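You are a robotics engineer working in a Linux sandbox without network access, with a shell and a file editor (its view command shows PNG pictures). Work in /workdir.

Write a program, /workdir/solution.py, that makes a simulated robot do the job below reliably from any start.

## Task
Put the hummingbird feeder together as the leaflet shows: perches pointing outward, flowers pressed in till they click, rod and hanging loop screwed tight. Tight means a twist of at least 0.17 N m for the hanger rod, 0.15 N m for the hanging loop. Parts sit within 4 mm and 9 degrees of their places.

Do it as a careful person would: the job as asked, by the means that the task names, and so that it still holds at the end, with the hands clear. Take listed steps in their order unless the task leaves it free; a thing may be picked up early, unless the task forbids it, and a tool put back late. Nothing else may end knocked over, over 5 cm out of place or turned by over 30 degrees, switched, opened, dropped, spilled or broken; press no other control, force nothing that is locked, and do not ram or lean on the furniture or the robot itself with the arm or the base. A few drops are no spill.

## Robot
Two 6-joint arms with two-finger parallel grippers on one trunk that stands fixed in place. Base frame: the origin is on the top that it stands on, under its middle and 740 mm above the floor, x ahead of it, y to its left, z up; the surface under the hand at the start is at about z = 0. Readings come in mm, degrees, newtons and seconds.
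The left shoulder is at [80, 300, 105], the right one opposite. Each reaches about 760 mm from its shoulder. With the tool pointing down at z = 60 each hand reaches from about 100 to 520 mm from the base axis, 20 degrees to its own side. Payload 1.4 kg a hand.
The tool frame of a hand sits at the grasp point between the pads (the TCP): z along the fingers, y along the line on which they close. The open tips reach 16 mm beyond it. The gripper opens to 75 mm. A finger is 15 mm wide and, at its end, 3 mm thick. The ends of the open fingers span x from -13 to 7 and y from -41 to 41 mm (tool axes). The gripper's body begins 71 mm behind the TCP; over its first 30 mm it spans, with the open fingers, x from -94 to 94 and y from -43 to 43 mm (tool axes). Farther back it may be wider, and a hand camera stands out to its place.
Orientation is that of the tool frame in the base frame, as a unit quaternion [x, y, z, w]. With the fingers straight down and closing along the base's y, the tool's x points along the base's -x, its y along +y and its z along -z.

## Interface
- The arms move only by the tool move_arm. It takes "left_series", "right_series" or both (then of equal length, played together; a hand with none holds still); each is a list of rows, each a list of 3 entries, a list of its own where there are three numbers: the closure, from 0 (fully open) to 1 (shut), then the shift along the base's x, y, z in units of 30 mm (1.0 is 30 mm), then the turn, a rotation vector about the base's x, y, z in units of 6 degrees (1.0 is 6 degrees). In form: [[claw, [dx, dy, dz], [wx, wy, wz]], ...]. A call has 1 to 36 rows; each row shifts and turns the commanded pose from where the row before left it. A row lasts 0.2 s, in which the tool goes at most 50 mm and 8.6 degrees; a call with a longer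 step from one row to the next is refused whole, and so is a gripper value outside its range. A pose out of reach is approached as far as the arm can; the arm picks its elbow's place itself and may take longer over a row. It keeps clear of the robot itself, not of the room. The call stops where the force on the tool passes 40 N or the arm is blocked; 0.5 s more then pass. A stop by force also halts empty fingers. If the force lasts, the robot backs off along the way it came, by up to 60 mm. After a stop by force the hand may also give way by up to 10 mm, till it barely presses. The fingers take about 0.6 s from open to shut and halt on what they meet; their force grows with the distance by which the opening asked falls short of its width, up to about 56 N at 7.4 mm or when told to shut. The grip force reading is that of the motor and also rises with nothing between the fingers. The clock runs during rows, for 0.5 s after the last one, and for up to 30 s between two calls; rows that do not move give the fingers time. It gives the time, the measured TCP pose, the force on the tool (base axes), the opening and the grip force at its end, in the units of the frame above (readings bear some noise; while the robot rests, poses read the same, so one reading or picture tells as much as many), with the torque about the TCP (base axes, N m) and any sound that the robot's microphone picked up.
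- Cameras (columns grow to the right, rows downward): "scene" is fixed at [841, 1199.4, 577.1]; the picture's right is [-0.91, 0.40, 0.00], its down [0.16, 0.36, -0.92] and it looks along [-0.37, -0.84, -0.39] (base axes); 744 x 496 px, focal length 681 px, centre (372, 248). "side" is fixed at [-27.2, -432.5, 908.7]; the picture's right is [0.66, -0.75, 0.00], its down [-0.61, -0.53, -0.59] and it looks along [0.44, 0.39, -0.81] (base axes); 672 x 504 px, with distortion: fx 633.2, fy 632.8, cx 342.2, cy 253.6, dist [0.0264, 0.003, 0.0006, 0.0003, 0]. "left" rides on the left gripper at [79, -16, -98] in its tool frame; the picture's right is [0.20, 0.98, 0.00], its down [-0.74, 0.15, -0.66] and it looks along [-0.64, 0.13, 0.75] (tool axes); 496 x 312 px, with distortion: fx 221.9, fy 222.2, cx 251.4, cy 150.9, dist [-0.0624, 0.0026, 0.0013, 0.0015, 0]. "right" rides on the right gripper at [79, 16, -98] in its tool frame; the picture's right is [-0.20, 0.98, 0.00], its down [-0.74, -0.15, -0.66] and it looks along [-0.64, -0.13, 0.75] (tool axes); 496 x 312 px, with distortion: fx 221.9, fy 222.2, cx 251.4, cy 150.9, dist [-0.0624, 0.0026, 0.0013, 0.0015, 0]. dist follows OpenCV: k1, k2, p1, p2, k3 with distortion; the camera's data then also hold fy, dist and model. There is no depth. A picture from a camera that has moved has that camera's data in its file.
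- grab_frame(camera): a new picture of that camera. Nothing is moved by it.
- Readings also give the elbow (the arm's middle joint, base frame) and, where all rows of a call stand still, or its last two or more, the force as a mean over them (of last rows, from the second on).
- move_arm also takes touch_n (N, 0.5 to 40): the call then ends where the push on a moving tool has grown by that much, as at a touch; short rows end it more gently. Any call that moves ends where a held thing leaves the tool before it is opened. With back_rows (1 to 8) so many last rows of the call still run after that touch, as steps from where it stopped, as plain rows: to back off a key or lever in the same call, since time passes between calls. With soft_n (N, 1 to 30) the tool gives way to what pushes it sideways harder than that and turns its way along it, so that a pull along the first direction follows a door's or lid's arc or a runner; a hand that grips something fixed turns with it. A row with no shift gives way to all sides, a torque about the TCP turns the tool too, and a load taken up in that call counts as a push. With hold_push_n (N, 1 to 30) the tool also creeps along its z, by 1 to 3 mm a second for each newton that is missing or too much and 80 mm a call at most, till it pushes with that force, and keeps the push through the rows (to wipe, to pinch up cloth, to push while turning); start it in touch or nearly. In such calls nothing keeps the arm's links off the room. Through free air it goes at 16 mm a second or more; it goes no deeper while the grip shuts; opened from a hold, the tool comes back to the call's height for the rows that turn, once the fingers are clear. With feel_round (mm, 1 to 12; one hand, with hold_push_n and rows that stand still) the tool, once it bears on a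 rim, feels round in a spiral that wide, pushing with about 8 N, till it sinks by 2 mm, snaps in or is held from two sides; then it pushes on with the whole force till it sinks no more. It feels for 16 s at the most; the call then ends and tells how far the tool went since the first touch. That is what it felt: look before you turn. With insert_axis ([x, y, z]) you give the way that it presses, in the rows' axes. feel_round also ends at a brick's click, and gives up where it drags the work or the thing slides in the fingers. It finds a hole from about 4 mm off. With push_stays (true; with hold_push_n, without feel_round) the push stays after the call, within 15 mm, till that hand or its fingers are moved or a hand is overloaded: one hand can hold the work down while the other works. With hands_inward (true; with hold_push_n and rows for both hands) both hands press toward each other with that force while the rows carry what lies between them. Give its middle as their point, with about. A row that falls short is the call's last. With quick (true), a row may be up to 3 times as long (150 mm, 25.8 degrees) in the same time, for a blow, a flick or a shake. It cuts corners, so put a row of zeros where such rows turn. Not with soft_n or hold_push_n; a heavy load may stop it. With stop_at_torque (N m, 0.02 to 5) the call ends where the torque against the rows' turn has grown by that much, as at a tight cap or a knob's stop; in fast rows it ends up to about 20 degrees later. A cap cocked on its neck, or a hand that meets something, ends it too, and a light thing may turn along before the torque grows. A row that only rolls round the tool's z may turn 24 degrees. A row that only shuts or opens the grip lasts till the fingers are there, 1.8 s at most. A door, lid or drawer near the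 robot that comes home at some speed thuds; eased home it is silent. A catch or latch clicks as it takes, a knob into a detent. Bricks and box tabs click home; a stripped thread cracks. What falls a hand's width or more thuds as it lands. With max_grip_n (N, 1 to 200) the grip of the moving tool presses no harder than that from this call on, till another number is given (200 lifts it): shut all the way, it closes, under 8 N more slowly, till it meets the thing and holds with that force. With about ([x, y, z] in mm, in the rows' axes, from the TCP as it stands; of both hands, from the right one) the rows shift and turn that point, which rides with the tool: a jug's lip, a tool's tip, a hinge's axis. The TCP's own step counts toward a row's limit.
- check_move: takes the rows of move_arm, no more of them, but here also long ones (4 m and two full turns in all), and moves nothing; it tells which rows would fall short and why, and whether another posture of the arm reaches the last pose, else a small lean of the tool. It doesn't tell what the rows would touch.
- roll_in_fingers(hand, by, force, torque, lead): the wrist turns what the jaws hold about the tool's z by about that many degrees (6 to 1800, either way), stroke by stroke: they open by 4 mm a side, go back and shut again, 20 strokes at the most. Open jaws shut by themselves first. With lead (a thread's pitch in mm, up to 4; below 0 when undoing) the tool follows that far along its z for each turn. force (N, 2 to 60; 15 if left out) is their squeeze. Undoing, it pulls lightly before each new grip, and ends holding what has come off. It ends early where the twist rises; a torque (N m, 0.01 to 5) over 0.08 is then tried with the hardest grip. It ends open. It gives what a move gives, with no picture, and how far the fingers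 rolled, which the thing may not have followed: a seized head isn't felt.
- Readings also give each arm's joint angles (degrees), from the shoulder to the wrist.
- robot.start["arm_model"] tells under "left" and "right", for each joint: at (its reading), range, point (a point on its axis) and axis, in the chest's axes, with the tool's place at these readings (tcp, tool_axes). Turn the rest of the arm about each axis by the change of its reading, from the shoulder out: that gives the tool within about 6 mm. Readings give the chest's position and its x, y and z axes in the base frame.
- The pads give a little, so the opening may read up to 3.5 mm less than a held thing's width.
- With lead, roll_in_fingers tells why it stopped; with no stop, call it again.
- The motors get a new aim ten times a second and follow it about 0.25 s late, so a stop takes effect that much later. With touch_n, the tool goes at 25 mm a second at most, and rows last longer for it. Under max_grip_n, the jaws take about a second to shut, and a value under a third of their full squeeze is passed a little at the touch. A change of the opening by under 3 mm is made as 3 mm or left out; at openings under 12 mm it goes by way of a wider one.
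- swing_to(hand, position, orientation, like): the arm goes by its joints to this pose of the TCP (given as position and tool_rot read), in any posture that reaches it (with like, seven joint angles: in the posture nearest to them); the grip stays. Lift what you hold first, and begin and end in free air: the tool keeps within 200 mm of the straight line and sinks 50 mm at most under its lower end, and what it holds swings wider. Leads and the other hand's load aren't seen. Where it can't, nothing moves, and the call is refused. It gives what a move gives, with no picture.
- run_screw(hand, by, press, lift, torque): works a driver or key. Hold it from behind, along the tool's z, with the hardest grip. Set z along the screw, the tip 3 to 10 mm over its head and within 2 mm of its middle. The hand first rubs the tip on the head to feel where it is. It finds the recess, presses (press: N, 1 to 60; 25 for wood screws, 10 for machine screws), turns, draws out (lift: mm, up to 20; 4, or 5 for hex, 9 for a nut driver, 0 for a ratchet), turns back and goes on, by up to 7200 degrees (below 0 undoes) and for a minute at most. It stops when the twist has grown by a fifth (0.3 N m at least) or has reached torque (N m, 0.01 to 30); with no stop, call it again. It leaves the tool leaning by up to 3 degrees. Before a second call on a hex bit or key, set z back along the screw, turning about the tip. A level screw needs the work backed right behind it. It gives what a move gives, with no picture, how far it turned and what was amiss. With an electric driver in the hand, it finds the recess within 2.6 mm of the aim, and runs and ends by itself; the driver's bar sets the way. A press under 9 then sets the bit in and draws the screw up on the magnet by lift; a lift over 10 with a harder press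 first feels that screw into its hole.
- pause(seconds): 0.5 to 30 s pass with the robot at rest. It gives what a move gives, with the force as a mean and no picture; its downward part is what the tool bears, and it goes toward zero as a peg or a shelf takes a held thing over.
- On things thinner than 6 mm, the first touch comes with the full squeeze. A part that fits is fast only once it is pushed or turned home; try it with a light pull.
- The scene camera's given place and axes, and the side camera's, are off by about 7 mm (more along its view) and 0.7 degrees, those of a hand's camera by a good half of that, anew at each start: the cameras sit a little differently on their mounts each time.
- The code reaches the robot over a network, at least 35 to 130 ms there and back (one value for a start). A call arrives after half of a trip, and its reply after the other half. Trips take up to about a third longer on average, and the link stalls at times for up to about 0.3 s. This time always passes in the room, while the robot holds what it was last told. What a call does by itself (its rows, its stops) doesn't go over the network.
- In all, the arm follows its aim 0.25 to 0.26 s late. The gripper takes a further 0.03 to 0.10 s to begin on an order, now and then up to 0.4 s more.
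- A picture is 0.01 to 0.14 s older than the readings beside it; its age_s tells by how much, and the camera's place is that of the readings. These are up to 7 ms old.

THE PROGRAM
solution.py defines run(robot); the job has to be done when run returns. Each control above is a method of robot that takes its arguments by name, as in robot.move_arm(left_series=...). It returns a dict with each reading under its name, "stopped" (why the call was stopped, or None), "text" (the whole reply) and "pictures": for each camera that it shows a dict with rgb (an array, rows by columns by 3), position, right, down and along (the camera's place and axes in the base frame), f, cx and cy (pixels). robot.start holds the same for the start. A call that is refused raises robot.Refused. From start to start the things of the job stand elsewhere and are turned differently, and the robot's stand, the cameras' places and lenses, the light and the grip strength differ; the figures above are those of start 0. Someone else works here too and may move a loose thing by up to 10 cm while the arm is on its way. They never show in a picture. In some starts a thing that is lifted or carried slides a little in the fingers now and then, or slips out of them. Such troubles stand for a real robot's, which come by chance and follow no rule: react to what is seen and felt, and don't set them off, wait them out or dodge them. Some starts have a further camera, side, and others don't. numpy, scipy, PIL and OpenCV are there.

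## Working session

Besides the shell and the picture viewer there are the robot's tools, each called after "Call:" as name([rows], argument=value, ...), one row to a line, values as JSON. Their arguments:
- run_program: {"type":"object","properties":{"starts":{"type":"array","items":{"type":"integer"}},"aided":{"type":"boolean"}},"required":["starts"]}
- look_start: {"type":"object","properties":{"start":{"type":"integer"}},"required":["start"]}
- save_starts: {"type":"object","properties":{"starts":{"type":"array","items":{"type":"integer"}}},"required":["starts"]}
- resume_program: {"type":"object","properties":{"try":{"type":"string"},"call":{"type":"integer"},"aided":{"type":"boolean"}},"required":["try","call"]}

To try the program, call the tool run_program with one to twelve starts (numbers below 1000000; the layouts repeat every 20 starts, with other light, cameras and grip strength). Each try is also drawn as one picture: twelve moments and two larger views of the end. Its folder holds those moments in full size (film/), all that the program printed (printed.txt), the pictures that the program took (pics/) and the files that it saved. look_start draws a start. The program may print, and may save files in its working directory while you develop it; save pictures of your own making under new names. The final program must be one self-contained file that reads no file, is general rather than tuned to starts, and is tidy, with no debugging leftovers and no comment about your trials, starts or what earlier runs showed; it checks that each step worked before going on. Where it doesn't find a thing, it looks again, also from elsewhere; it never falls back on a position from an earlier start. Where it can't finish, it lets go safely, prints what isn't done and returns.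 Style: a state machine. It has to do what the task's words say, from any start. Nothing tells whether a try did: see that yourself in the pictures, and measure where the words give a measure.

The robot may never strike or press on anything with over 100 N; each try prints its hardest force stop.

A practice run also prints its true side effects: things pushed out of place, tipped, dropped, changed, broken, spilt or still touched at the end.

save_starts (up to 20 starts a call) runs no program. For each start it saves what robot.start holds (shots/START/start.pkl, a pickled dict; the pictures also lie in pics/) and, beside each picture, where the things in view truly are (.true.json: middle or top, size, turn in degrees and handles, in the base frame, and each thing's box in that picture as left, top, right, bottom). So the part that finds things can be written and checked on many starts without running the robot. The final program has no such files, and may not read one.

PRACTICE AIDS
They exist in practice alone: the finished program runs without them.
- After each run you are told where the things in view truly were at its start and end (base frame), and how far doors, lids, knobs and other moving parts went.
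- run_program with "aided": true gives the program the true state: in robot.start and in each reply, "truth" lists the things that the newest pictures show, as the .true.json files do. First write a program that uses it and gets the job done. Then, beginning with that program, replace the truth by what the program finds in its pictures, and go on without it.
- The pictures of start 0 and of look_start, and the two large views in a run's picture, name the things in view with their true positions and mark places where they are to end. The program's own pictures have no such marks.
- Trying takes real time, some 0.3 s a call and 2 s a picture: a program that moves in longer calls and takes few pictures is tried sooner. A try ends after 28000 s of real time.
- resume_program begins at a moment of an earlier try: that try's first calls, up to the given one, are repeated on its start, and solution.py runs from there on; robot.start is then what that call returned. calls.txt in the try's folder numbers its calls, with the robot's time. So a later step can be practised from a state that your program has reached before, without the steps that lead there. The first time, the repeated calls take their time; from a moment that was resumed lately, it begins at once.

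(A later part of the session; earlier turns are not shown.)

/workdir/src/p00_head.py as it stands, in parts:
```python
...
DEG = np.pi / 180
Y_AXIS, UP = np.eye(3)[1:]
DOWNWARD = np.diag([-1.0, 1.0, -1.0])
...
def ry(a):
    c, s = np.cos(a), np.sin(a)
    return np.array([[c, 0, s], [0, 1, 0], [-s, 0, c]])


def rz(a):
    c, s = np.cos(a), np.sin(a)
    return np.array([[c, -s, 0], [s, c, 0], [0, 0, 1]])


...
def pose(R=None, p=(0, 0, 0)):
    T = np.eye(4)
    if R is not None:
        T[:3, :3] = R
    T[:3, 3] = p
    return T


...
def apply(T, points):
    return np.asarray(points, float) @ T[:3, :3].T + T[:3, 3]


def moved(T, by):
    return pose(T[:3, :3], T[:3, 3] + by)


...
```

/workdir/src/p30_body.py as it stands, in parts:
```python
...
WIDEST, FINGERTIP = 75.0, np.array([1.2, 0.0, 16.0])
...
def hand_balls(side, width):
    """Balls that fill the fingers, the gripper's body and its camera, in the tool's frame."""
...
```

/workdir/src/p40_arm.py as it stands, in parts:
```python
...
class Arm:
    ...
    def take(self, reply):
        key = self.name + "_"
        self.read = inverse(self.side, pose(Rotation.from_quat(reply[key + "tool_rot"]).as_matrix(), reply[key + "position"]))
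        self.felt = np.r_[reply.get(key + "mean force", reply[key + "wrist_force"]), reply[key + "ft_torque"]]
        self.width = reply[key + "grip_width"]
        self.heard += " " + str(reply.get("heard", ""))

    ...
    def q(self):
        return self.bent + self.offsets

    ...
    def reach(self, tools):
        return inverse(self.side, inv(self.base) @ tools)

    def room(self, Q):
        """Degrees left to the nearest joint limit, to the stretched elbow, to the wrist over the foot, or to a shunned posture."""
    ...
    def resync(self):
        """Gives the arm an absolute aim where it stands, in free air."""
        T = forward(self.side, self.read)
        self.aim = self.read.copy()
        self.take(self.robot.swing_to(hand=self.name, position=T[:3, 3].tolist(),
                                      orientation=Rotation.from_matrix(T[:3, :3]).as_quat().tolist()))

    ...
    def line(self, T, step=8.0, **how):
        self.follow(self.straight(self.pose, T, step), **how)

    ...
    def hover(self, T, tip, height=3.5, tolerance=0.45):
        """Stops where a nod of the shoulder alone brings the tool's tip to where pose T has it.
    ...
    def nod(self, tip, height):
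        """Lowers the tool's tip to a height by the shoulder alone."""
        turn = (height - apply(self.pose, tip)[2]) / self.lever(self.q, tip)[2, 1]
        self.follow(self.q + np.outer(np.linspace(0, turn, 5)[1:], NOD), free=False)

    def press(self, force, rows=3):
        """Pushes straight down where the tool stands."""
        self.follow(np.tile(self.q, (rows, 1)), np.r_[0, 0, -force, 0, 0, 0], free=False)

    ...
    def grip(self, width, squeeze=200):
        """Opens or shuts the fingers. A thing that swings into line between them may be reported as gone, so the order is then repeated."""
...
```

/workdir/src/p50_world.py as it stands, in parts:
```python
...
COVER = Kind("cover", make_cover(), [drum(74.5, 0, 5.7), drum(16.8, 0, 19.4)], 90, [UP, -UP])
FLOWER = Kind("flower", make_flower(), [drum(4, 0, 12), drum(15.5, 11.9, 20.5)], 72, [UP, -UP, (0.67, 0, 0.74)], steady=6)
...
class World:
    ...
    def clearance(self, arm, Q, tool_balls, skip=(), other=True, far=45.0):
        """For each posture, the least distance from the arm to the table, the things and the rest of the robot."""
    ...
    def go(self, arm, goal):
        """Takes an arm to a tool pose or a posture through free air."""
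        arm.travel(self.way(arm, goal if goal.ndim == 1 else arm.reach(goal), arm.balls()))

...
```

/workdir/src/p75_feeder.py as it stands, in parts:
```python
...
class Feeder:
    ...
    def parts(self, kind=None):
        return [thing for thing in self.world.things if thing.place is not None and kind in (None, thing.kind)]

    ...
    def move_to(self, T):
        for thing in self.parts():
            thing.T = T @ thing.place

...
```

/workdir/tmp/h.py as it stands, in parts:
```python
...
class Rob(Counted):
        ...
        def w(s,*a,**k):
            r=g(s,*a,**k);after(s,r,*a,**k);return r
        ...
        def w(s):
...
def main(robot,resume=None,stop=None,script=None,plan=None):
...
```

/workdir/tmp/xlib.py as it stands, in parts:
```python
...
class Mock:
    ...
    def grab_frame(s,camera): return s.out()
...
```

Call:
run_program(starts=[316,317,319,300,303,307])

```text
start 316: the program ran to its end; ended at 1817 s after 870 calls; force stops 0; side effects: none; picture: runs/061_start316/film.png
truly, at the start (base frame, mm): feeder basin middle [416.0, 5.0, 34.0], turned -117.0 degrees; feeder cover middle [307.0, -334.0, 10.0], turned -125.0 degrees; bird perch middle [431.0, 509.0, 6.0], turned -116.0 degrees; bird perch middle [222.0, -10.0, 6.0], turned -18.0 degrees; bird perch middle [106.0, 150.0, 6.0], turned -172.0 degrees; bird perch middle [312.0, 430.0, 6.0], turned -72.0 degrees; ant moat middle [550.0, -387.0, 10.0], turned -75.0 degrees; feeding flower middle [351.0, 142.0, 10.0], turned -17.0 degrees; feeding flower middle [219.0, 134.0, 11.0], turned -156.0 degrees; feeding flower middle [254.0, 337.0, 11.0], turned 70.0 degrees; feeding flower middle [511.0, 370.0, 11.0], turned -69.0 degrees; hanger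 rod middle [470.0, -210.0, 66.0], turned -90.0 degrees; hanging loop middle [564.0, -284.0, 8.0], turned 76.0 degrees; leaflet middle [660.0, -22.0, 133.0], turned -90.0 degrees
truly, at the end (base frame, mm): feeder basin middle [340.0, -3.0, 34.0], turned -119.0 degrees; feeder cover middle [340.0, -3.0, 44.0], turned -29.0 degrees; bird perch middle [252.0, 45.0, 24.0], turned 151.0 degrees; bird perch middle [428.0, -52.0, 24.0], turned -29.0 degrees; bird perch middle [292.0, -91.0, 24.0], turned -119.0 degrees; bird perch middle [389.0, 85.0, 24.0], turned 61.0 degrees; ant moat middle [341.0, -3.0, 139.0], turned -30.0 degrees; feeding flower middle [384.0, -27.0, 40.0], turned -10.0 degrees; feeding flower middle [296.0, 21.0, 40.0], turned -158.0 degrees; feeding flower middle [364.0, 40.0, 40.0], turned 57.0 degrees; feeding flower middle [316.0, -47.0, 40.0], turned -130.0 degrees; hanger rod middle [340.0, -3.0, 107.0], turned -96.0 degrees; hanging loop middle [341.0, -3.0, 174.0], turned 57.0 degrees
perch 1 is on
perch 2 is on
perch 3 is on
perch 4 is on
cover 1 is on
flower 1 is on
flower 2 is on
flower 3 is on
flower 4 is on
rod 1 is on
rod is tight, at about 0.45 N m
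moat 1 is on
loop 1 is on
loop is tight, at about 0.44 N m
the feeder is together

start 317: the program ran to its end; ended at 1797 s after 872 calls; force stops 0; side effects: none; picture: runs/061_start317/film.png
truly, at the start (base frame, mm): feeder basin middle [228.0, 67.0, 34.0], turned -31.0 degrees; feeder cover middle [226.0, -208.0, 10.0], turned -29.0 degrees; bird perch middle [416.0, 149.0, 6.0], turned -20.0 degrees; bird perch middle [286.0, 257.0, 19.0], turned 16.0 degrees; bird perch middle [431.0, 286.0, 6.0], turned -13.0 degrees; bird perch middle [407.0, 486.0, 6.0], turned -21.0 degrees; ant moat middle [307.0, -384.0, 10.0], turned 141.0 degrees; feeding flower middle [487.0, 289.0, 11.0], turned -54.0 degrees; feeding flower middle [267.0, 372.0, 10.0], turned 63.0 degrees; feeding flower middle [416.0, 9.0, 11.0], turned 167.0 degrees; feeding flower middle [218.0, 346.0, 11.0], turned 162.0 degrees; hanger rod middle [420.0, -210.0, 66.0], turned -90.0 degrees; hanging loop middle [467.0, -399.0, 8.0], turned -20.0 degrees; leaflet middle [604.0, -73.0, 133.0], turned -96.0 degrees
truly, at the end (base frame, mm): feeder basin middle [252.0, 21.0, 34.0], turned -61.0 degrees; feeder cover middle [252.0, 21.0, 44.0], turned -61.0 degrees; bird perch middle [203.0, 108.0, 24.0], turned 119.0 degrees; bird perch middle [340.0, 70.0, 24.0], turned 29.0 degrees; bird perch middle [164.0, -28.0, 24.0], turned -151.0 degrees; bird perch middle [301.0, -67.0, 24.0], turned -61.0 degrees; ant moat middle [252.0, 21.0, 139.0], turned -97.0 degrees; feeding flower middle [296.0, 45.0, 40.0], turned -59.0 degrees; feeding flower middle [276.0, -23.0, 40.0], turned 100.0 degrees; feeding flower middle [208.0, -3.0, 40.0], turned 143.0 degrees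; feeding flower middle [228.0, 65.0, 40.0], turned 153.0 degrees; hanger rod middle [252.0, 21.0, 107.0], turned -74.0 degrees; hanging loop middle [251.0, 21.0, 174.0], turned -180.0 degrees
perch 1 is on
perch 2 is on
perch 3 is on
perch 4 is on
cover 1 is on
flower 1 is on
flower 2 is on
flower 3 is on
flower 4 is on
rod 1 is on
rod is tight, at about 0.41 N m
moat 1 is on
loop 1 is on
loop is tight, at about 0.31 N m
the feeder is together

start 319: the program ran to its end; ended at 1724 s after 829 calls; force stops 0; side effects: none; picture: runs/061_start319/film.png
truly, at the start (base frame, mm): feeder basin middle [423.0, -85.0, 34.0], turned -109.0 degrees; feeder cover middle [230.0, -308.0, 10.0], turned -91.0 degrees; bird perch middle [207.0, 180.0, 6.0], turned -13.0 degrees; bird perch middle [272.0, 170.0, 6.0], turned -100.0 degrees; bird perch middle [312.0, 92.0, 6.0], turned -112.0 degrees; bird perch middle [149.0, 74.0, 6.0], turned 169.0 degrees; ant moat middle [384.0, -481.0, 10.0], turned 5.0 degrees; feeding flower middle [482.0, 239.0, 11.0], turned -95.0 degrees; feeding flower middle [234.0, -42.0, 11.0], turned 109.0 degrees; feeding flower middle [370.0, 358.0, 11.0], turned -151.0 degrees; feeding flower middle [466.0, 161.0, 11.0], turned 123.0 degrees; hanger rod middle [470.0, -310.0, 66.0], turned -90.0 degrees; hanging loop middle [498.0, -257.0, 8.0], turned -8.0 degrees; leaflet middle [677.0, -102.0, 133.0], turned -90.0 degrees
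truly, at the end (base frame, mm): feeder basin middle [331.0, -30.0, 34.0], turned -140.0 degrees; feeder cover middle [330.0, -29.0, 44.0], turned -50.0 degrees; bird perch middle [408.0, 34.0, 24.0], turned 40.0 degrees; bird perch middle [395.0, -107.0, 24.0], turned -50.0 degrees; bird perch middle [254.0, -94.0, 24.0], turned -140.0 degrees; bird perch middle [267.0, 47.0, 24.0], turned 130.0 degrees; ant moat middle [332.0, -30.0, 139.0], turned 83.0 degrees; feeding flower middle [369.0, 3.0, 40.0], turned 13.0 degrees; feeding flower middle [292.0, -62.0, 40.0], turned 108.0 degrees; feeding flower middle [298.0, 9.0, 40.0], turned -164.0 degrees; feeding flower middle [362.0, -68.0, 40.0], turned 95.0 degrees; hanger rod middle [331.0, -30.0, 107.0], turned -55.0 degrees; hanging loop middle [331.0, -29.0, 174.0], turned 28.0 degrees
perch 1 is on
perch 2 is on
perch 3 is on
perch 4 is on
cover 1 is on
flower 1 is on
flower 2 is on
flower 3 is on
flower 4 is on
grasp: the rod is not as it was seen
rod 1 is on
rod is tight, at about 0.38 N m
grasp: the moat is not as it was seen
moat 1 is on
line_up: the loop is not seen well in the fingers
loop 1 is on
loop is tight, at about 0.49 N m
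the feeder is together

start 300: the program ran to its end; ended at 1863 s after 825 calls; force stops 0; side effects: none; picture: runs/061_start300/film.png
truly, at the start (base frame, mm): feeder basin middle [428.0, 37.0, 34.0], turned -9.0 degrees; feeder cover middle [224.0, -247.0, 10.0], turned -66.0 degrees; bird perch middle [593.0, 464.0, 6.0], turned 56.0 degrees; bird perch middle [498.0, 214.0, 6.0], turned 81.0 degrees; bird perch middle [168.0, 180.0, 6.0], turned 112.0 degrees; bird perch middle [178.0, 259.0, 6.0], turned 154.0 degrees; ant moat middle [504.0, -377.0, 16.0], turned 89.0 degrees; feeding flower middle [265.0, 126.0, 11.0], turned -150.0 degrees; feeding flower middle [234.0, 53.0, 11.0], turned -84.0 degrees; feeding flower middle [502.0, 318.0, 11.0], turned -155.0 degrees; feeding flower middle [275.0, 313.0, 11.0], turned -56.0 degrees; hanger rod middle [470.0, -210.0, 66.0], turned -90.0 degrees; hanging loop middle [510.0, -124.0, 8.0], turned 135.0 degrees; leaflet middle [672.0, 12.0, 133.0], turned -92.0 degrees
truly, at the end (base frame, mm): feeder basin middle [237.0, -55.0, 34.0], turned -56.0 degrees; feeder cover middle [237.0, -55.0, 44.0], turned -60.0 degrees; bird perch middle [181.0, 28.0, 24.0], turned 124.0 degrees; bird perch middle [320.0, 1.0, 24.0], turned 34.0 degrees; bird perch middle [153.0, -111.0, 24.0], turned -146.0 degrees; bird perch middle [293.0, -138.0, 24.0], turned -56.0 degrees; ant moat middle [237.0, -55.0, 139.0], turned -171.0 degrees; feeding flower middle [212.0, -12.0, 40.0], turned -160.0 degrees; feeding flower middle [262.0, -98.0, 40.0], turned -86.0 degrees; feeding flower middle [280.0, -30.0, 40.0], turned 141.0 degrees; feeding flower middle [193.0, -80.0, 40.0], turned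 89.0 degrees; hanger rod middle [237.0, -55.0, 107.0], turned -75.0 degrees; hanging loop middle [237.0, -56.0, 174.0], turned -75.0 degrees
perch 1 is on
perch 2 is on
perch 3 is on
perch 4 is on
cover 1 is on
flower 1 is on
flower 2 is on
flower 3 is on
flower 4 is on
rod 1 is on
rod is tight, at about 0.39 N m
moat 1 is on
loop 1 is on
loop is tight, at about 0.42 N m
the feeder is together

start 303: the program ran to its end; ended at 1824 s after 872 calls; force stops 0; side effects: none; picture: runs/061_start303/film.png
truly, at the start (base frame, mm): feeder basin middle [417.0, -127.0, 34.0], turned 173.0 degrees; feeder cover middle [297.0, -401.0, 10.0], turned 176.0 degrees; bird perch middle [156.0, 252.0, 6.0], turned -139.0 degrees; bird perch middle [172.0, 192.0, 6.0], turned 65.0 degrees; bird perch middle [333.0, 72.0, 14.0], turned -18.0 degrees; bird perch middle [224.0, -67.0, 6.0], turned 135.0 degrees; ant moat middle [529.0, -478.0, 10.0], turned 34.0 degrees; feeding flower middle [475.0, 303.0, 11.0], turned -72.0 degrees; feeding flower middle [465.0, 161.0, 11.0], turned 39.0 degrees; feeding flower middle [463.0, 59.0, 11.0], turned 14.0 degrees; feeding flower middle [217.0, 37.0, 11.0], turned -5.0 degrees; hanger rod middle [470.0, -310.0, 66.0], turned -90.0 degrees; hanging loop middle [248.0, -168.0, 8.0], turned -12.0 degrees; leaflet middle [669.0, -3.0, 133.0], turned -94.0 degrees
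truly, at the end (base frame, mm): feeder basin middle [340.0, -37.0, 34.0], turned 128.0 degrees; feeder cover middle [340.0, -37.0, 44.0], turned -142.0 degrees; bird perch middle [278.0, 41.0, 24.0], turned 128.0 degrees; bird perch middle [262.0, -100.0, 24.0], turned -142.0 degrees; bird perch middle [403.0, -116.0, 24.0], turned -52.0 degrees; bird perch middle [420.0, 24.0, 24.0], turned 38.0 degrees; ant moat middle [341.0, -38.0, 139.0], turned 85.0 degrees; feeding flower middle [300.0, -68.0, 40.0], turned -166.0 degrees; feeding flower middle [379.0, -7.0, 40.0], turned 24.0 degrees; feeding flower middle [370.0, -76.0, 41.0], turned 9.0 degrees; feeding flower middle [309.0, 2.0, 40.0], turned -6.0 degrees; hanger rod middle [340.0, -37.0, 107.0], turned -73.0 degrees; hanging loop middle [341.0, -37.0, 174.0], turned 49.0 degrees
perch 1 is on
perch 2 is on
perch 3 is on
perch 4 is on
cover 1 is on
flower 1 is on
flower 2 is on
flower 3 is on
flower 4 is on
rod 1 is on
rod is tight, at about 0.42 N m
moat 1 is on
loop 1 is on
loop is tight, at about 0.45 N m
the feeder is together

start 307: the program ran to its end; ended at 1581 s after 714 calls; force stops 0; side effects: none; picture: runs/061_start307/film.png
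truly, at the start (base frame, mm): feeder basin middle [229.0, 106.0, 34.0], turned -77.0 degrees; feeder cover middle [242.0, -192.0, 10.0], turned -103.0 degrees; bird perch middle [197.0, 482.0, 6.0], turned -45.0 degrees; bird perch middle [305.0, 435.0, 14.0], turned 36.0 degrees; bird perch middle [199.0, 349.0, 6.0], turned -47.0 degrees; bird perch middle [532.0, 353.0, 6.0], turned 47.0 degrees; ant moat middle [519.0, -274.0, 10.0], turned 115.0 degrees; feeding flower middle [513.0, 491.0, 11.0], turned -102.0 degrees; feeding flower middle [363.0, 538.0, 11.0], turned 62.0 degrees; feeding flower middle [385.0, 159.0, 11.0], turned 6.0 degrees; feeding flower middle [496.0, 239.0, 11.0], turned 144.0 degrees; hanger rod middle [470.0, -110.0, 66.0], turned -90.0 degrees; hanging loop middle [425.0, -279.0, 8.0], turned 1.0 degrees; leaflet middle [644.0, 66.0, 133.0], turned -90.0 degrees
truly, at the end (base frame, mm): feeder basin middle [252.0, 24.0, 34.0], turned -51.0 degrees; feeder cover middle [252.0, 23.0, 44.0], turned -51.0 degrees; bird perch middle [314.0, -55.0, 24.0], turned -51.0 degrees; bird perch middle [189.0, 102.0, 24.0], turned 129.0 degrees; bird perch middle [174.0, -39.0, 24.0], turned -141.0 degrees; bird perch middle [330.0, 86.0, 24.0], turned 39.0 degrees; ant moat middle [252.0, 24.0, 139.0], turned 155.0 degrees; feeding flower middle [283.0, -16.0, 40.0], turned -138.0 degrees; feeding flower middle [291.0, 54.0, 40.0], turned 51.0 degrees; feeding flower middle [221.0, 62.0, 40.0], turned 8.0 degrees; feeding flower middle [213.0, -8.0, 40.0], turned 138.0 degrees; hanger rod middle [252.0, 24.0, 107.0], turned -96.0 degrees; hanging loop middle [251.0, 24.0, 174.0], turned 180.0 degrees
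perch 1 is on
perch 2 is on
perch 3 is on
perch 4 is on
cover 1 is on
flower 1 is on
flower 2 is on
flower 3 is on
flower 4 is on
rod 1 is on
rod is tight, at about 0.33 N m
moat 1 is on
loop 1 is on
loop is tight, at about 0.32 N m
the feeder is together
```

```bash
cd /workdir; ls runs/061_start303; head -5 runs/061_start303/calls.txt | cut -c1-300; grep -c . runs/061_start303/calls.txt; grep -n -i "snap\|heard" runs/061_start303/calls.txt | cut -c1-250 | head; grep -n "truth" runs/0[56]*/log.txt | grep -E "(39|40|41|42)\.0\] " | awk -F'[][,]' '{print $4}' | sort | uniq -c
```

```text
calls.txt
film
film.png
pics
printed.txt
solution.py
1 0.8 s swing_to
2 2.0 s move_arm
3 2.9 s swing_to
4 4.1 s move_arm
5 9.0 s move_arm
872
     38  139.0
    127  40.0
     41  41.0
```

```bash
cd /workdir && python - <<'EOF'
import glob,re,collections
C=collections.Counter()
for f in sorted(glob.glob('runs/0[456]*/log.txt')):
    kind=None;snap=0;state=''
    for l in open(f):
        if l.startswith('  plan'): kind=l.split()[1];snap=0
        if not l.startswith(' '): state=l.split()[0] if l.split() else ''
        if 'heard' in l and 'snap' in l: snap+=1
        if l.startswith('  truth') and kind=='flower' and state=='check_part':
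            z=re.findall(r'\[(.*?)\]',l)[0].split(',')[2]
            C[(z,snap)]+=1
            if z.strip()!='40.0' and snap: print(f,l.strip())
print(C)
EOF
```

```text
runs/049_start9/log.txt truth [308.0, 237.0, 11.0] -174.0 0 mine [276.7  33.6  40.5]
runs/049_start9/log.txt truth [308.0, 237.0, 11.0] -174.0 0 mine [340.8  66.8  40. ]
runs/049_start9/log.txt truth [308.0, 237.0, 11.0] -174.0 0 mine [310.4 -29.6  40.4]
Counter({(' 40.0', 1): 182, (' 41.0', 0): 59, (' 11.0', 1): 3})
```

```bash
cd /workdir && ls runs/061_start303/pics | tail -8; python - <<'EOF'
import glob,re,collections
C=collections.Counter()
for f in sorted(glob.glob('runs/0[456]*/log.txt')):
    kind=None;state=''
    for l in open(f):
        if l.startswith('  plan'): kind=l.split()[1]
        if not l.startswith(' '): state=l.split()[0] if l.split() else ''
        if l.startswith('  heard'): C[(kind,state,l.strip())]+=1
for k,v in sorted(C.items(),key=str): print(k,v)
EOF
```

```text
913_right.json
913_right.png
927_right.json
927_right.png
929_right.json
929_right.png
931_right.json
931_right.png
('flower', 'press_flower', 'heard snap') 54
('flower', 'push_home', 'heard snap') 185
('loop', 'line_up', 'heard thud') 3
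('loop', 'push_home', 'heard thud') 1
('loop', 'search', 'heard thud') 1
('loop', 'search', 'heard thud, thud') 1
('moat', 'line_up', 'heard thud') 1
('rod', 'line_up', 'heard thud') 2
('rod', 'recover', 'heard thud') 1
('rod', 'tighten', 'heard thud, thud') 1
(None, '', 'heard thud, thud, thud') 1
(None, '10', 'heard snap') 1
(None, 'line_up', 'heard thud') 1
```

```bash
cd /workdir/runs/061_start303 && cat pics/913_right.json | head -c 700; echo; python - <<'EOF'
import json,glob,numpy as np
for f in sorted(glob.glob('pics/*.json')):
    n=int(f[5:8])
    if 230<n<560:
        d=json.load(open(f));p=np.array(d['position']);a=np.array(d['along']);dn=np.array(d['down'])
        r=a-0.3*dn;q=p+r*(40-p[2])/r[2]
        print(f[5:-5],q[:2].round(),round(p[2]),end=' | ')
EOF
awk '{print $1,$2,$4}' calls.txt | sed -n 230,520p | awk '{printf "%s:%s%s ", $1,$2,($3=="move_arm"?"":"("substr($3,1,4)")")}'
```

```text
{"position": [312.7, -167.2, 220.3], "right": [-0.95, 0.2808, 0.1364], "down": [0.1821, 0.1434, 0.9727], "along": [0.2536, 0.9489, -0.1875], "f": 221.9, "cx": 251.4, "cy": 150.9, "fy": 222.2, "dist": [-0.0624, 0.0026, 0.0013, 0.0015, 0], "model": "radial", "age_s": 0.033}
234_right [275.  46.] 178 | 242_right [274.  41.] 198 | 246_right [356.  81.] 154 | 249_right [352.  22.] 109 | 254_right [354.  36.] 123 | 257_right [ 344. -203.] 151 | 266_right [ 335. -248.] 250 | 268_right [ 375. -232.] 202 | 271_right [ 355. -200.] 154 | 274_right [ 370. -222.] 160 | 277_right [ 329. -239.] 112 | 281_right [ 341. -234.] 127 | 283_right [ 410. -136.] 192 | 286_right [ 413. -138.] 178 | 294_right [ 412. -136.] 195 | 297_right [ 288. -391.] 167 | 300_right [ 257. -386.] 122 | 304_right [ 264. -388.] 136 | 307_right [346. -41.] 187 | 310_right [342. -46.] 167 | 315_right [339. -47.]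 166 | 322_right [351. -42.] 191 | 327_left [207.  38.] 185 | 330_left [183.  42.] 140 | 334_left [192.  41.] 155 | 336_left [294.   2.] 179 | 341_left [288.   3.] 159 | 351_left [298.  -1.] 177 | 354_left [470. 301.] 169 | 357_left [440. 296.] 123 | 362_left [454. 297.] 139 | 364_left [156.   4.] 138 | 374_right [162. -36.] 262 | 376_right [154. -35.] 215 | 379_right [199. -39.] 175 | 383_right [167. -30.] 189 | 386_right [156. -52.] 144 | 390_right [161. -44.] 158 | 392_right [295. -90.] 178 | 397_right [294. -92.] 163 | 405_right [298. -85.] 183 | 410_left [463. 159.] 168 | 413_left [428. 159.] 123 | 418_left [441. 158.] 140 | 420_left [370.  -9.] 159 | 429_left [365.  -7.] 147 | 439_left [374. -10.] 163 | 442_left [464.  55.] 152 | 445_left [428.  72.] 111 | 450_left [442.  66.] 127 | 452_left [363. -83.] 148 | 456_left [358. -75.] 134 | 462_left [359. -76.] 138 | 466_left [357. -74.] 141 | 468_left [351. -71.] 136 | 471_left [357. -75.] 137 | 480_left [369. -83.] 154 | 484_right [ 542. -308.] 235 | 488_right [ 503. -310.] 192 | 493_right [ 509. -313.] 204 | 495_right [406.  -3.] 244 | 500_right [402. -10.] 230 | 507_right [402.  -8.] 231 | 514_right [411.  -2.] 252 | 519_right [359. -52.] 226 | 525_right [372. -56.] 194 | 530_right [371. -57.] 194 | 535_right [373. -57.] 193 | 540_right [372. -57.] 192 | 545_right [372. -56.] 193 | 551_right [373. -57.] 192 | 556_right [371. -57.] 192 | 230:567.5(grab) 231:570.6 232:570.9(grab) 233:573.7 234:578.6 235:578.7(grab) 236:580.2 237:582.4 238:582.6(grab) 239:585.0 240:586.9 241:589.6 242:589.7(grab) 243:595.5 244:595.6(grab) 245:597.9 246:600.1 247:600.2(grab) 248:602.1 249:604.2 250:605.8 251:607.5 252:608.9 253:612.1 254:612.3(grab) 255:613.9 256:620.3 257:620.4(grab) 258:621.9 259:624.1 260:624.2(grab) 261:626.6 262:628.3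 263:630.7 264:630.9(grab) 265:635.9 266:636.0(grab) 267:638.3 268:640.5 269:640.7(grab) 270:643.0 271:645.2 272:647.5 273:649.9 274:650.1(grab) 275:652.0 276:654.0 277:655.7 278:657.4 279:658.9 280:662.1 281:662.2(grab) 282:668.2 283:669.5 284:675.0 285:675.1(grab) 286:676.6 287:678.8 288:678.9(grab) 289:681.0 290:682.7 291:685.3 292:685.4(grab) 293:689.3 294:689.4(grab) 295:691.8 296:694.0 297:696.3 298:698.5 299:698.6(grab) 300:700.6 301:702.0 302:703.7 303:705.5 304:707.4 305:709.0 306:710.5 307:713.7 308:713.9(grab) 309:715.9 310:719.6 311:719.8(grab) 312:721.2 313:723.5 314:723.6(grab) 315:725.9 316:727.7 317:729.6 318:732.2 319:732.3(grab) 320:738.9 321:739.0(grab) 322:742.1 323:743.9 324:745.4 325:748.6 326:754.8 327:756.2 328:757.6 329:763.2 330:763.3(grab) 331:766.9 332:767.0(grab) 333:775.0 334:778.8 335:779.0(grab) 336:782.3 337:785.2 338:785.4(grab) 339:786.9 340:789.2 341:789.4(grab) 342:791.7 343:793.3 344:795.8 345:795.9(grab) 346:799.9 347:800.0(grab) 348:802.4 349:804.6 350:806.9 351:809.1 352:809.2(grab) 353:811.2 354:812.6 355:814.3 356:816.1 357:817.8 358:819.2 359:822.5 360:822.6(grab) 361:828.9 362:830.1 363:835.1 364:835.2(grab) 365:836.7 366:838.9 367:839.0(grab) 368:841.1 369:843.0 370:844.6 371:847.2 372:847.4(grab) 373:851.5 374:851.7(grab) 375:854.0 376:856.2 377:858.5 378:860.7 379:863.0 380:865.2 381:867.5 382:869.7 383:869.8(grab) 384:871.8 385:873.4 386:875.1 387:876.9 388:878.8 389:880.4 390:881.9 391:885.1 392:885.2(grab) 393:886.9 394:890.6 395:890.7(grab) 396:892.2 397:894.5 398:894.6(grab) 399:896.9 400:898.7 401:900.6 402:903.2 403:903.3(grab) 404:907.9 405:908.0(grab) 406:910.4 407:912.9 408:915.3 409:915.4(grab) 410:918.0 411:920.5 412:922.9 413:925.4 414:925.5(grab) 415:927.8 416:930.3 417:932.7 418:932.8(grab) 419:934.8 420:934.9(grab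) 421:936.6 422:938.9 423:939.0(grab) 424:941.0 425:942.6 426:944.2 427:946.1 428:947.9 429:949.5 430:951.0 431:954.2 432:954.4(grab) 433:960.8 434:962.2 435:966.3 436:966.4(grab) 437:968.1 438:970.4 439:970.5(grab) 440:972.8 441:974.6 442:976.2 443:978.7 444:978.8(grab) 445:983.6 446:983.7(grab) 447:986.1 448:988.3 449:990.5 450:992.8 451:992.9(grab) 452:995.3 453:997.5 454:999.8 455:1002.0 456:1004.2 457:1006.5 458:1006.6(grab) 459:1008.5 460:1009.7 461:1011.4 462:1013.0 463:1014.5 464:1017.7 465:1017.9(grab) 466:1019.4 467:1027.9 468:1030.4 469:1030.5(grab) 470:1033.2 471:1035.0 472:1038.3 473:1039.7 474:1042.3 475:1042.5(grab) 476:1044.7 477:1047.9 478:1049.4 479:1052.0 480:1052.2(grab) 481:1054.6 482:1058.4 483:1059.8 484:1062.5 485:1062.6(grab) 486:1065.0 487:1068.3 488:1069.7 489:1072.4 490:1072.5(grab) 491:1074.4 492:1077.6 493:1079.1 494:1081.8 495:1082.0(grab) 496:1083.9 497:1087.5 498:1089.0 499:1091.6 500:1091.7(grab) 501:1093.6 502:1096.9 503:1098.3 504:1101.0 505:1101.1(grab) 506:1103.3 507:1106.9 508:1108.4 509:1111.0 510:1111.1(grab) 511:1113.5 512:1117.2 513:1118.6 514:1121.3 515:1121.4(grab) 516:1123.3 517:1126.6 518:1128.0 519:1130.7 520:1130.8(grab) 
```

```bash
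cd /workdir && ls -d runs/05*_start{3,23,43,63,103}/ 2>/dev/null; ls runs/058_start43/st | grep -i "inspect\|press_fl"; cat > tmp/x_flower.py <<'EOF'
import h
from h import *
def flowers(robot):
    r=robot.grab_frame(camera='scene')
    return [(t['centre'],t['tilt'],t.get('size')) for t in r.get('truth',[]) if 'flower' in t['name'] or 'cover' in t['name']],r.get('truth',[])
def script(job,robot):
    for a in job.arms: a.take(robot.start);a.aim=a.read.copy();a.resync()
    F,T=flowers(robot);print(F)
    b=[t for t in T if 'basin' in t['name']][0]
    job.feeder.move_to(pose(rz(b['yaw']*DEG),(*b['centre'][:2],0)))
    arm=job.arms[1];w=job.world
    w.go(arm,arm.reach(pose(ry(20*DEG)@DOWNWARD,(370,-110,230))));r=robot.grab_frame(camera='right')
    print([(t['centre'],t['tilt'],t.get('size')) for t in r['truth'] if 'flower' in t['name']])
    top=np.array([370.,-76,51.5])
    best=None
    for yaw in range(0,360,15):
      for lean in (15,22,30):
        R=pose(rz(yaw*DEG)@ry(lean*DEG)@DOWNWARD);tool=moved(R,top-apply(R,FINGERTIP));q=arm.reach(tool)
        if arm.room(q)>8:
            c=w.clearance(arm,q[None],hand_balls(arm.side,0),job.feeder.parts(FLOWER)+job.feeder.parts(COVER),False)[0]-lean/10
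            if best is None or c>best[0]: best=(c,tool)
    tool=best[1];print(best[0])
    arm.grip(0,10);w.go(arm,moved(tool,25*UP));arm.heard=''
    arm.hover(tool,FINGERTIP,5,0.8);arm.nod(FINGERTIP,top[2]-3)
    for f in (5,10,16,22,28):
        arm.press(f,4);r=robot.grab_frame(camera='right');print(f,arm.heard.split(),apply(arm.pose,FINGERTIP).round(1),[(t['centre'],t['tilt']) for t in r['truth'] if 'flower' in t['name']])
    arm.press(0);arm.line(moved(arm.pose,30*UP),5)
EOF
N=$(ls runs/058_start43/st | grep inspect | cut -d_ -f1); cat > solution.py <<EOF
import sys;sys.path.insert(0,'/workdir/tmp')
import h,x_flower
def run(robot): h.main(robot,resume=('058_start43',$N,'inspect'),script=x_flower.script)
EOF
cat solution.py
```

```text
runs/052_start63/
runs/053_start63/
runs/055_start103/
runs/056_start103/
runs/057_start23/
runs/058_start43/
820_inspect.pkl
import sys;sys.path.insert(0,'/workdir/tmp')
import h,x_flower
def run(robot): h.main(robot,resume=('058_start43',820,'inspect'),script=x_flower.script)
```

Call:
resume_program(try="061_start303", call=872, aided=true)

```text
start 303: the program ran to its end; ended at 1826 s after 3 calls; force stops 0; side effects: none; picture: runs/062_start303/film.png
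truly, at the start (base frame, mm): feeder basin middle [417.0, -127.0, 34.0], turned 173.0 degrees; feeder cover middle [297.0, -401.0, 10.0], turned 176.0 degrees; bird perch middle [156.0, 252.0, 6.0], turned -139.0 degrees; bird perch middle [172.0, 192.0, 6.0], turned 65.0 degrees; bird perch middle [333.0, 72.0, 14.0], turned -18.0 degrees; bird perch middle [224.0, -67.0, 6.0], turned 135.0 degrees; ant moat middle [529.0, -478.0, 10.0], turned 34.0 degrees; feeding flower middle [475.0, 303.0, 11.0], turned -72.0 degrees; feeding flower middle [465.0, 161.0, 11.0], turned 39.0 degrees; feeding flower middle [463.0, 59.0, 11.0], turned 14.0 degrees; feeding flower middle [217.0, 37.0, 11.0], turned -5.0 degrees; hanger rod middle [470.0, -310.0, 66.0], turned -90.0 degrees; hanging loop middle [248.0, -168.0, 8.0], turned -12.0 degrees; leaflet middle [669.0, -3.0, 133.0], turned -94.0 degrees
truly, at the end (base frame, mm): feeder basin middle [340.0, -37.0, 34.0], turned 128.0 degrees; feeder cover middle [340.0, -37.0, 44.0], turned -142.0 degrees; bird perch middle [278.0, 41.0, 24.0], turned 128.0 degrees; bird perch middle [262.0, -100.0, 24.0], turned -142.0 degrees; bird perch middle [403.0, -116.0, 24.0], turned -52.0 degrees; bird perch middle [420.0, 24.0, 24.0], turned 38.0 degrees; ant moat middle [341.0, -38.0, 139.0], turned 85.0 degrees; feeding flower middle [300.0, -68.0, 40.0], turned -166.0 degrees; feeding flower middle [379.0, -7.0, 40.0], turned 24.0 degrees; feeding flower middle [370.0, -76.0, 41.0], turned 9.0 degrees; feeding flower middle [309.0, 2.0, 40.0], turned -6.0 degrees; hanger rod middle [340.0, -37.0, 107.0], turned -73.0 degrees; hanging loop middle [341.0, -37.0, 174.0], turned 49.0 degrees
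[([340.0, -37.0, 44.0], 0, [149.0, 149.0, 20.0]), ([300.0, -68.0, 40.0], 0, [31.0, 31.0, 21.0]), ([379.0, -7.0, 40.0], 0, [31.0, 31.0, 21.0]), ([370.0, -76.0, 41.0], 0, [31.0, 31.0, 21.0]), ([309.0, 2.0, 40.0], 0, [31.0, 31.0, 21.0])]
   arm.travel(self.way(arm, goal if goal.ndim == 1 else arm.reach(goal), arm.balls()))
               ~~~~~~~~^^^^^^^^^^^^^^^^^^^^^^^^^^^^^^^^^^^^^^^^^^^^^^^^^^^^^^^^^^^^^^^
  File "/workdir/src/p50_world.py", line 187, in way
    costs = [cost(corners, wish) for corners in ways]
             ~~~~^^^^^^^^^^^^^^^
  File "/workdir/src/p50_world.py", line 173, in cost
    total += strain(a, b, wish) if total < np.inf else 0
             ~~~~~~^^^^^^^^^^^^
  File "/workdir/src/p50_world.py", line 164, in strain
    Q = np.linspace(a, b, int(np.abs((b - a) * LEVERS).sum() / 16) + 2)
                          ~~~^^^^^^^^^^^^^^^^^^^^^^^^^^^^^^^^^^^^^
ValueError: cannot convert float NaN to integer
```

```bash
cd /workdir && python - <<'EOF'
s=open('tmp/x_flower.py').read()
a=s.index("    w.go(arm,arm.reach(pose(ry(20");b=s.index("    top=np.array")
open('tmp/x_flower.py','w').write(s[:a]+s[b:])
EOF
```

```text
(no output)
```

Call:
resume_program(try="061_start303", call=872, aided=true)

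```text
start 303: the program ran to its end; ended at 1857 s after 20 calls; force stops 0; side effects: none; picture: runs/063_start303/film.png
truly, at the start (base frame, mm): feeder basin middle [417.0, -127.0, 34.0], turned 173.0 degrees; feeder cover middle [297.0, -401.0, 10.0], turned 176.0 degrees; bird perch middle [156.0, 252.0, 6.0], turned -139.0 degrees; bird perch middle [172.0, 192.0, 6.0], turned 65.0 degrees; bird perch middle [333.0, 72.0, 14.0], turned -18.0 degrees; bird perch middle [224.0, -67.0, 6.0], turned 135.0 degrees; ant moat middle [529.0, -478.0, 10.0], turned 34.0 degrees; feeding flower middle [475.0, 303.0, 11.0], turned -72.0 degrees; feeding flower middle [465.0, 161.0, 11.0], turned 39.0 degrees; feeding flower middle [463.0, 59.0, 11.0], turned 14.0 degrees; feeding flower middle [217.0, 37.0, 11.0], turned -5.0 degrees; hanger rod middle [470.0, -310.0, 66.0], turned -90.0 degrees; hanging loop middle [248.0, -168.0, 8.0], turned -12.0 degrees; leaflet middle [669.0, -3.0, 133.0], turned -94.0 degrees
truly, at the end (base frame, mm): feeder basin middle [340.0, -38.0, 34.0], turned 128.0 degrees; feeder cover middle [340.0, -37.0, 44.0], turned -142.0 degrees; bird perch middle [278.0, 41.0, 24.0], turned 128.0 degrees; bird perch middle [262.0, -100.0, 24.0], turned -142.0 degrees; bird perch middle [403.0, -116.0, 24.0], turned -52.0 degrees; bird perch middle [420.0, 24.0, 24.0], turned 38.0 degrees; ant moat middle [341.0, -38.0, 139.0], turned 85.0 degrees; feeding flower middle [300.0, -68.0, 40.0], turned -166.0 degrees; feeding flower middle [379.0, -7.0, 40.0], turned 24.0 degrees; feeding flower middle [371.0, -77.0, 40.0], turned 11.0 degrees; feeding flower middle [309.0, 2.0, 40.0], turned -6.0 degrees; hanger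 rod middle [340.0, -38.0, 107.0], turned -73.0 degrees; hanging loop middle [341.0, -37.0, 174.0], turned 49.0 degrees; leaflet middle [669.0, -3.0, 133.0], turned -94.0 degrees
[([340.0, -37.0, 44.0], 0, [149.0, 149.0, 20.0]), ([300.0, -68.0, 40.0], 0, [31.0, 31.0, 21.0]), ([379.0, -7.0, 40.0], 0, [31.0, 31.0, 21.0]), ([370.0, -76.0, 41.0], 0, [31.0, 31.0, 21.0]), ([309.0, 2.0, 40.0], 0, [31.0, 31.0, 21.0])]
15.003356431656961
5 [] [373.1 -74.7  55.6] [([300.0, -68.0, 40.0], 0), ([379.0, -7.0, 40.0], 0), ([371.0, -76.0, 41.0], 1), ([309.0, 2.0, 40.0], 0)]
10 [] [373.2 -76.   55.5] [([300.0, -68.0, 40.0], 0), ([379.0, -7.0, 40.0], 0), ([371.0, -77.0, 41.0], 4), ([309.0, 2.0, 40.0], 0)]
16 ['snap'] [373.4 -75.6  55.9] [([300.0, -68.0, 40.0], 0), ([379.0, -7.0, 40.0], 0), ([371.0, -77.0, 40.0], 1), ([309.0, 2.0, 40.0], 0)]
22 ['snap'] [372.2 -75.4  55.2] [([300.0, -68.0, 40.0], 0), ([379.0, -7.0, 40.0], 0), ([371.0, -77.0, 40.0], 1), ([309.0, 2.0, 40.0], 0)]
28 ['snap'] [371.2 -75.1  52.7] [([300.0, -68.0, 40.0], 0), ([379.0, -7.0, 40.0], 0), ([371.0, -77.0, 40.0], 1), ([309.0, 2.0, 40.0], 0)]
```

```bash
cd /workdir; cat > solution.py <<'EOF'
def run(robot):
    s=robot.start
    print({k:v for k,v in s.items() if k in('heard','clock','stopped','left_position','left_wrist_force','left_grip_width','left_grasp_force')})
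    print(str(s.get('text'))[:600])
    for cam in('scene','left'):
        r=robot.grab_frame(camera=cam)
        print([(t['centre'],t['tilt']) for t in r.get('truth',[]) if 'flower' in t['name']],r.get('heard'))
EOF
```

```text
(no output)
```

Call:
resume_program(try="061_start303", call=428, aided=true)

```text
start 303: the program ran to its end; ended at 948 s after 2 calls; force stops 0; side effects: hb cover is still touched; hb flower2 is still touched; picture: runs/064_start303/film.png
truly, at the start (base frame, mm): feeder basin middle [417.0, -127.0, 34.0], turned 173.0 degrees; feeder cover middle [297.0, -401.0, 10.0], turned 176.0 degrees; bird perch middle [156.0, 252.0, 6.0], turned -139.0 degrees; bird perch middle [172.0, 192.0, 6.0], turned 65.0 degrees; bird perch middle [333.0, 72.0, 14.0], turned -18.0 degrees; bird perch middle [224.0, -67.0, 6.0], turned 135.0 degrees; ant moat middle [529.0, -478.0, 10.0], turned 34.0 degrees; feeding flower middle [475.0, 303.0, 11.0], turned -72.0 degrees; feeding flower middle [465.0, 161.0, 11.0], turned 39.0 degrees; feeding flower middle [463.0, 59.0, 11.0], turned 14.0 degrees; feeding flower middle [217.0, 37.0, 11.0], turned -5.0 degrees; hanger rod middle [470.0, -310.0, 66.0], turned -90.0 degrees; hanging loop middle [248.0, -168.0, 8.0], turned -12.0 degrees; leaflet middle [669.0, -3.0, 133.0], turned -94.0 degrees
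truly, at the end (base frame, mm): feeder basin middle [340.0, -39.0, 34.0], turned 129.0 degrees; feeder cover middle [340.0, -40.0, 44.0], turned -143.0 degrees; bird perch middle [277.0, 39.0, 24.0], turned 129.0 degrees; bird perch middle [262.0, -102.0, 24.0], turned -141.0 degrees; bird perch middle [402.0, -118.0, 24.0], turned -51.0 degrees; bird perch middle [418.0, 23.0, 24.0], turned 39.0 degrees; ant moat middle [529.0, -478.0, 10.0], turned 34.0 degrees; feeding flower middle [300.0, -70.0, 40.0], turned -167.0 degrees; feeding flower middle [380.0, -9.0, 40.0], turned 23.0 degrees; feeding flower middle [370.0, -79.0, 40.0], turned 8.0 degrees; feeding flower middle [309.0, 0.0, 40.0], turned -7.0 degrees; hanger rod middle [470.0, -310.0, 66.0], turned -90.0 degrees; hanging loop middle [248.0, -168.0, 8.0], turned -12.0 degrees; leaflet middle [669.0, -3.0, 133.0], turned -94.0 degrees
{'stopped': None, 'clock': 947.9, 'left_position': [366.3, -75.7, 57.3], 'left_wrist_force': [-0.7, -1.5, 15.2], 'left_grip_width': 29.6, 'left_grasp_force': 45.3, 'heard': 'snap'}
clock: 947.9
left_position: [366.3, -75.7, 57.3]
left_tool_rot: [0.318, 0.932, -0.065, 0.164]
left_wrist_force: [-0.7, -1.5, 15.2]
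left_mean force: [0.24, -1.34, 15.27]
left_ft_torque: [0.0, -0.09, 0.02]
left_grip_width: 29.6
left_grasp_force: 45.3
left_joint angles: [50.9, 40.3, 0.0, 65.3, 54.4, 93.6, 12.6]
left_elbow: [179.8, 152.0, 306.1]
right_position: [224.3, -443.6, 430.9]
right_tool_rot: [0.293, 0.8, -0.188, 0.488]
right_wrist_force: [-0.6, 0.0, 0.0]
right_mean force: [-0.24, -0.01, -0.26]
right_ft_torque: [-0.05, -0.01, 0.01]
right_grip_width: 54.1
right_grasp_force: 0.0
right_joint a
[([300.0, -70.0, 40.0], 0), ([380.0, -9.0, 40.0], 0), ([370.0, -79.0, 40.0], 1), ([309.0, 0.0, 40.0], 0)] None
[([300.0, -70.0, 40.0], 0), ([380.0, -9.0, 40.0], 0), ([370.0, -79.0, 40.0], 1), ([309.0, 0.0, 40.0], 0)] None
```

Call:
resume_program(try="061_start303", call=432, aided=true)

```text
start 303: the program ran to its end; ended at 955 s after 2 calls; force stops 0; side effects: none; picture: runs/065_start303/film.png
truly, at the start (base frame, mm): feeder basin middle [417.0, -127.0, 34.0], turned 173.0 degrees; feeder cover middle [297.0, -401.0, 10.0], turned 176.0 degrees; bird perch middle [156.0, 252.0, 6.0], turned -139.0 degrees; bird perch middle [172.0, 192.0, 6.0], turned 65.0 degrees; bird perch middle [333.0, 72.0, 14.0], turned -18.0 degrees; bird perch middle [224.0, -67.0, 6.0], turned 135.0 degrees; ant moat middle [529.0, -478.0, 10.0], turned 34.0 degrees; feeding flower middle [475.0, 303.0, 11.0], turned -72.0 degrees; feeding flower middle [465.0, 161.0, 11.0], turned 39.0 degrees; feeding flower middle [463.0, 59.0, 11.0], turned 14.0 degrees; feeding flower middle [217.0, 37.0, 11.0], turned -5.0 degrees; hanger rod middle [470.0, -310.0, 66.0], turned -90.0 degrees; hanging loop middle [248.0, -168.0, 8.0], turned -12.0 degrees; leaflet middle [669.0, -3.0, 133.0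], turned -94.0 degrees
truly, at the end (base frame, mm): feeder basin middle [340.0, -39.0, 34.0], turned 129.0 degrees; feeder cover middle [340.0, -40.0, 44.0], turned -143.0 degrees; bird perch middle [277.0, 39.0, 24.0], turned 129.0 degrees; bird perch middle [262.0, -102.0, 24.0], turned -141.0 degrees; bird perch middle [402.0, -118.0, 24.0], turned -51.0 degrees; bird perch middle [418.0, 23.0, 24.0], turned 39.0 degrees; ant moat middle [529.0, -478.0, 10.0], turned 34.0 degrees; feeding flower middle [300.0, -70.0, 40.0], turned -167.0 degrees; feeding flower middle [380.0, -9.0, 40.0], turned 23.0 degrees; feeding flower middle [370.0, -79.0, 41.0], turned 8.0 degrees; feeding flower middle [309.0, 0.0, 40.0], turned -7.0 degrees; hanger rod middle [470.0, -310.0, 66.0], turned -90.0 degrees; hanging loop middle [248.0, -168.0, 8.0], turned -12.0 degrees; leaflet middle [669.0, -3.0, 133.0], turned -94.0 degrees
{'stopped': None, 'clock': 954.4, 'left_position': [367.8, -76.7, 89.3], 'left_wrist_force': [-4.1, 3.3, -1.8], 'left_grip_width': 53.6, 'left_grasp_force': 0.1}
taken
[([300.0, -70.0, 40.0], 0), ([380.0, -9.0, 40.0], 0), ([370.0, -79.0, 41.0], 0), ([309.0, 0.0, 40.0], 0)] None
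[([300.0, -70.0, 40.0], 0), ([380.0, -9.0, 40.0], 0), ([370.0, -79.0, 41.0], 0), ([309.0, 0.0, 40.0], 0)] None
```

Call:
resume_program(try="061_start303", call=429, aided=true)

```text
start 303: the program ran to its end; ended at 950 s after 2 calls; force stops 0; side effects: hb flower2 is still touched; picture: runs/066_start303/film.png
truly, at the start (base frame, mm): feeder basin middle [417.0, -127.0, 34.0], turned 173.0 degrees; feeder cover middle [297.0, -401.0, 10.0], turned 176.0 degrees; bird perch middle [156.0, 252.0, 6.0], turned -139.0 degrees; bird perch middle [172.0, 192.0, 6.0], turned 65.0 degrees; bird perch middle [333.0, 72.0, 14.0], turned -18.0 degrees; bird perch middle [224.0, -67.0, 6.0], turned 135.0 degrees; ant moat middle [529.0, -478.0, 10.0], turned 34.0 degrees; feeding flower middle [475.0, 303.0, 11.0], turned -72.0 degrees; feeding flower middle [465.0, 161.0, 11.0], turned 39.0 degrees; feeding flower middle [463.0, 59.0, 11.0], turned 14.0 degrees; feeding flower middle [217.0, 37.0, 11.0], turned -5.0 degrees; hanger rod middle [470.0, -310.0, 66.0], turned -90.0 degrees; hanging loop middle [248.0, -168.0, 8.0], turned -12.0 degrees; leaflet middle [669.0, -3.0, 133.0], turned -94.0 degrees
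truly, at the end (base frame, mm): feeder basin middle [340.0, -39.0, 34.0], turned 129.0 degrees; feeder cover middle [340.0, -40.0, 44.0], turned -143.0 degrees; bird perch middle [277.0, 39.0, 24.0], turned 129.0 degrees; bird perch middle [262.0, -102.0, 24.0], turned -141.0 degrees; bird perch middle [402.0, -118.0, 24.0], turned -51.0 degrees; bird perch middle [418.0, 23.0, 24.0], turned 39.0 degrees; ant moat middle [529.0, -478.0, 10.0], turned 34.0 degrees; feeding flower middle [300.0, -70.0, 40.0], turned -167.0 degrees; feeding flower middle [380.0, -9.0, 40.0], turned 23.0 degrees; feeding flower middle [370.0, -80.0, 42.0], turned 8.0 degrees; feeding flower middle [309.0, 0.0, 40.0], turned -7.0 degrees; hanger rod middle [470.0, -310.0, 66.0], turned -90.0 degrees; hanging loop middle [248.0, -168.0, 8.0], turned -12.0 degrees; leaflet middle [669.0, -3.0, 133.0], turned -94.0 degrees
{'stopped': None, 'clock': 949.5, 'left_position': [368.2, -76.6, 61.9], 'left_wrist_force': [-2.2, 0.9, -0.7], 'left_grip_width': 29.6, 'left_grasp_force': 45.3, 'heard': 'pop'}
clock: 949.5
left_position: [368.2, -76.6, 61.9]
left_tool_rot: [0.316, 0.931, -0.069, 0.169]
left_wrist_force: [-2.2, 0.9, -0.7]
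left_mean force: [-1.1, 0.83, 0.11]
left_ft_torque: [-0.03, -0.05, 0.01]
left_grip_width: 29.6
left_grasp_force: 45.3
left_joint angles: [50.8, 40.0, 0.0, 65.0, 54.3, 93.6, 12.7]
left_elbow: [179.8, 153.0, 307.1]
right_position: [224.2, -443.6, 430.9]
right_tool_rot: [0.294, 0.8, -0.189, 0.488]
right_wrist_force: [-0.5, 0.0, 0.0]
right_mean force: [-0.23, 0.0, -0.26]
right_ft_torque: [-0.05, 0.0, 0.01]
right_grip_width: 54.1
right_grasp_force: 0.0
right_joint angles
[([300.0, -70.0, 40.0], 0), ([380.0, -9.0, 40.0], 0), ([370.0, -80.0, 42.0], 1), ([309.0, 0.0, 40.0], 0)] None
[([300.0, -70.0, 40.0], 0), ([380.0, -9.0, 40.0], 0), ([370.0, -80.0, 42.0], 1), ([309.0, 0.0, 40.0], 0)] None
```

```bash
cd /workdir; python - <<'EOF'
import glob,re,numpy as np
rows=[]
for f in sorted(glob.glob('runs/0[56]*/log.txt')):
    kind=None;state='';snap=False
    for l in open(f):
        if l.startswith('  plan'): kind=l.split()[1];snap=False
        if not l.startswith(' '): state=l.split()[0] if l.split() else ''
        if 'heard' in l and 'snap' in l: snap=True
        if kind=='flower' and state=='push_home' and l.startswith('   press 0') and snap:
            rows.append([float(x) for x in re.findall(r'\[(.*?)\]',l)[0].split()])
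R=np.array(rows);print(len(R));print(np.percentile(R[:,2],[0,2,10,50,90,100]),np.percentile(np.hypot(R[:,0],R[:,1]),[50,90,100]))
EOF
grep -n -A14 "^push_home" runs/060_start232/log.txt | sed -n '/heard snap/,+4p' | cut -c1-120 | head -30
```

```text
126
[-1.8  -0.95 -0.2   0.8   1.8   2.9 ] [1.09083269 2.11244179 3.56089876]
259-  heard snap
260-   press 16 F [-0.7  1.  15. ]  h 1.8
261-   press 0 F [0.4 0.3 1.6] 
262-   grip 54 -> 53.8 g 0.1
263-check_part call 274 t 611
363-  heard snap
364-   press 16 F [ 0.5  0.2 15.4]  h 2.2
365-   press 0 F [-0.6  0.   2.6] 
366-   grip 54 -> 53.5 g 0.1
367-check_part call 345 t 740
434-  heard snap
435-   press 9 F [ 0.7 -2.  10. ]  h 1.4
436-   press 0 F [ 0.9 -1.1  1.8] 
437-   grip 54 -> 54.0 g 0.0
438-check_part call 398 t 846
```

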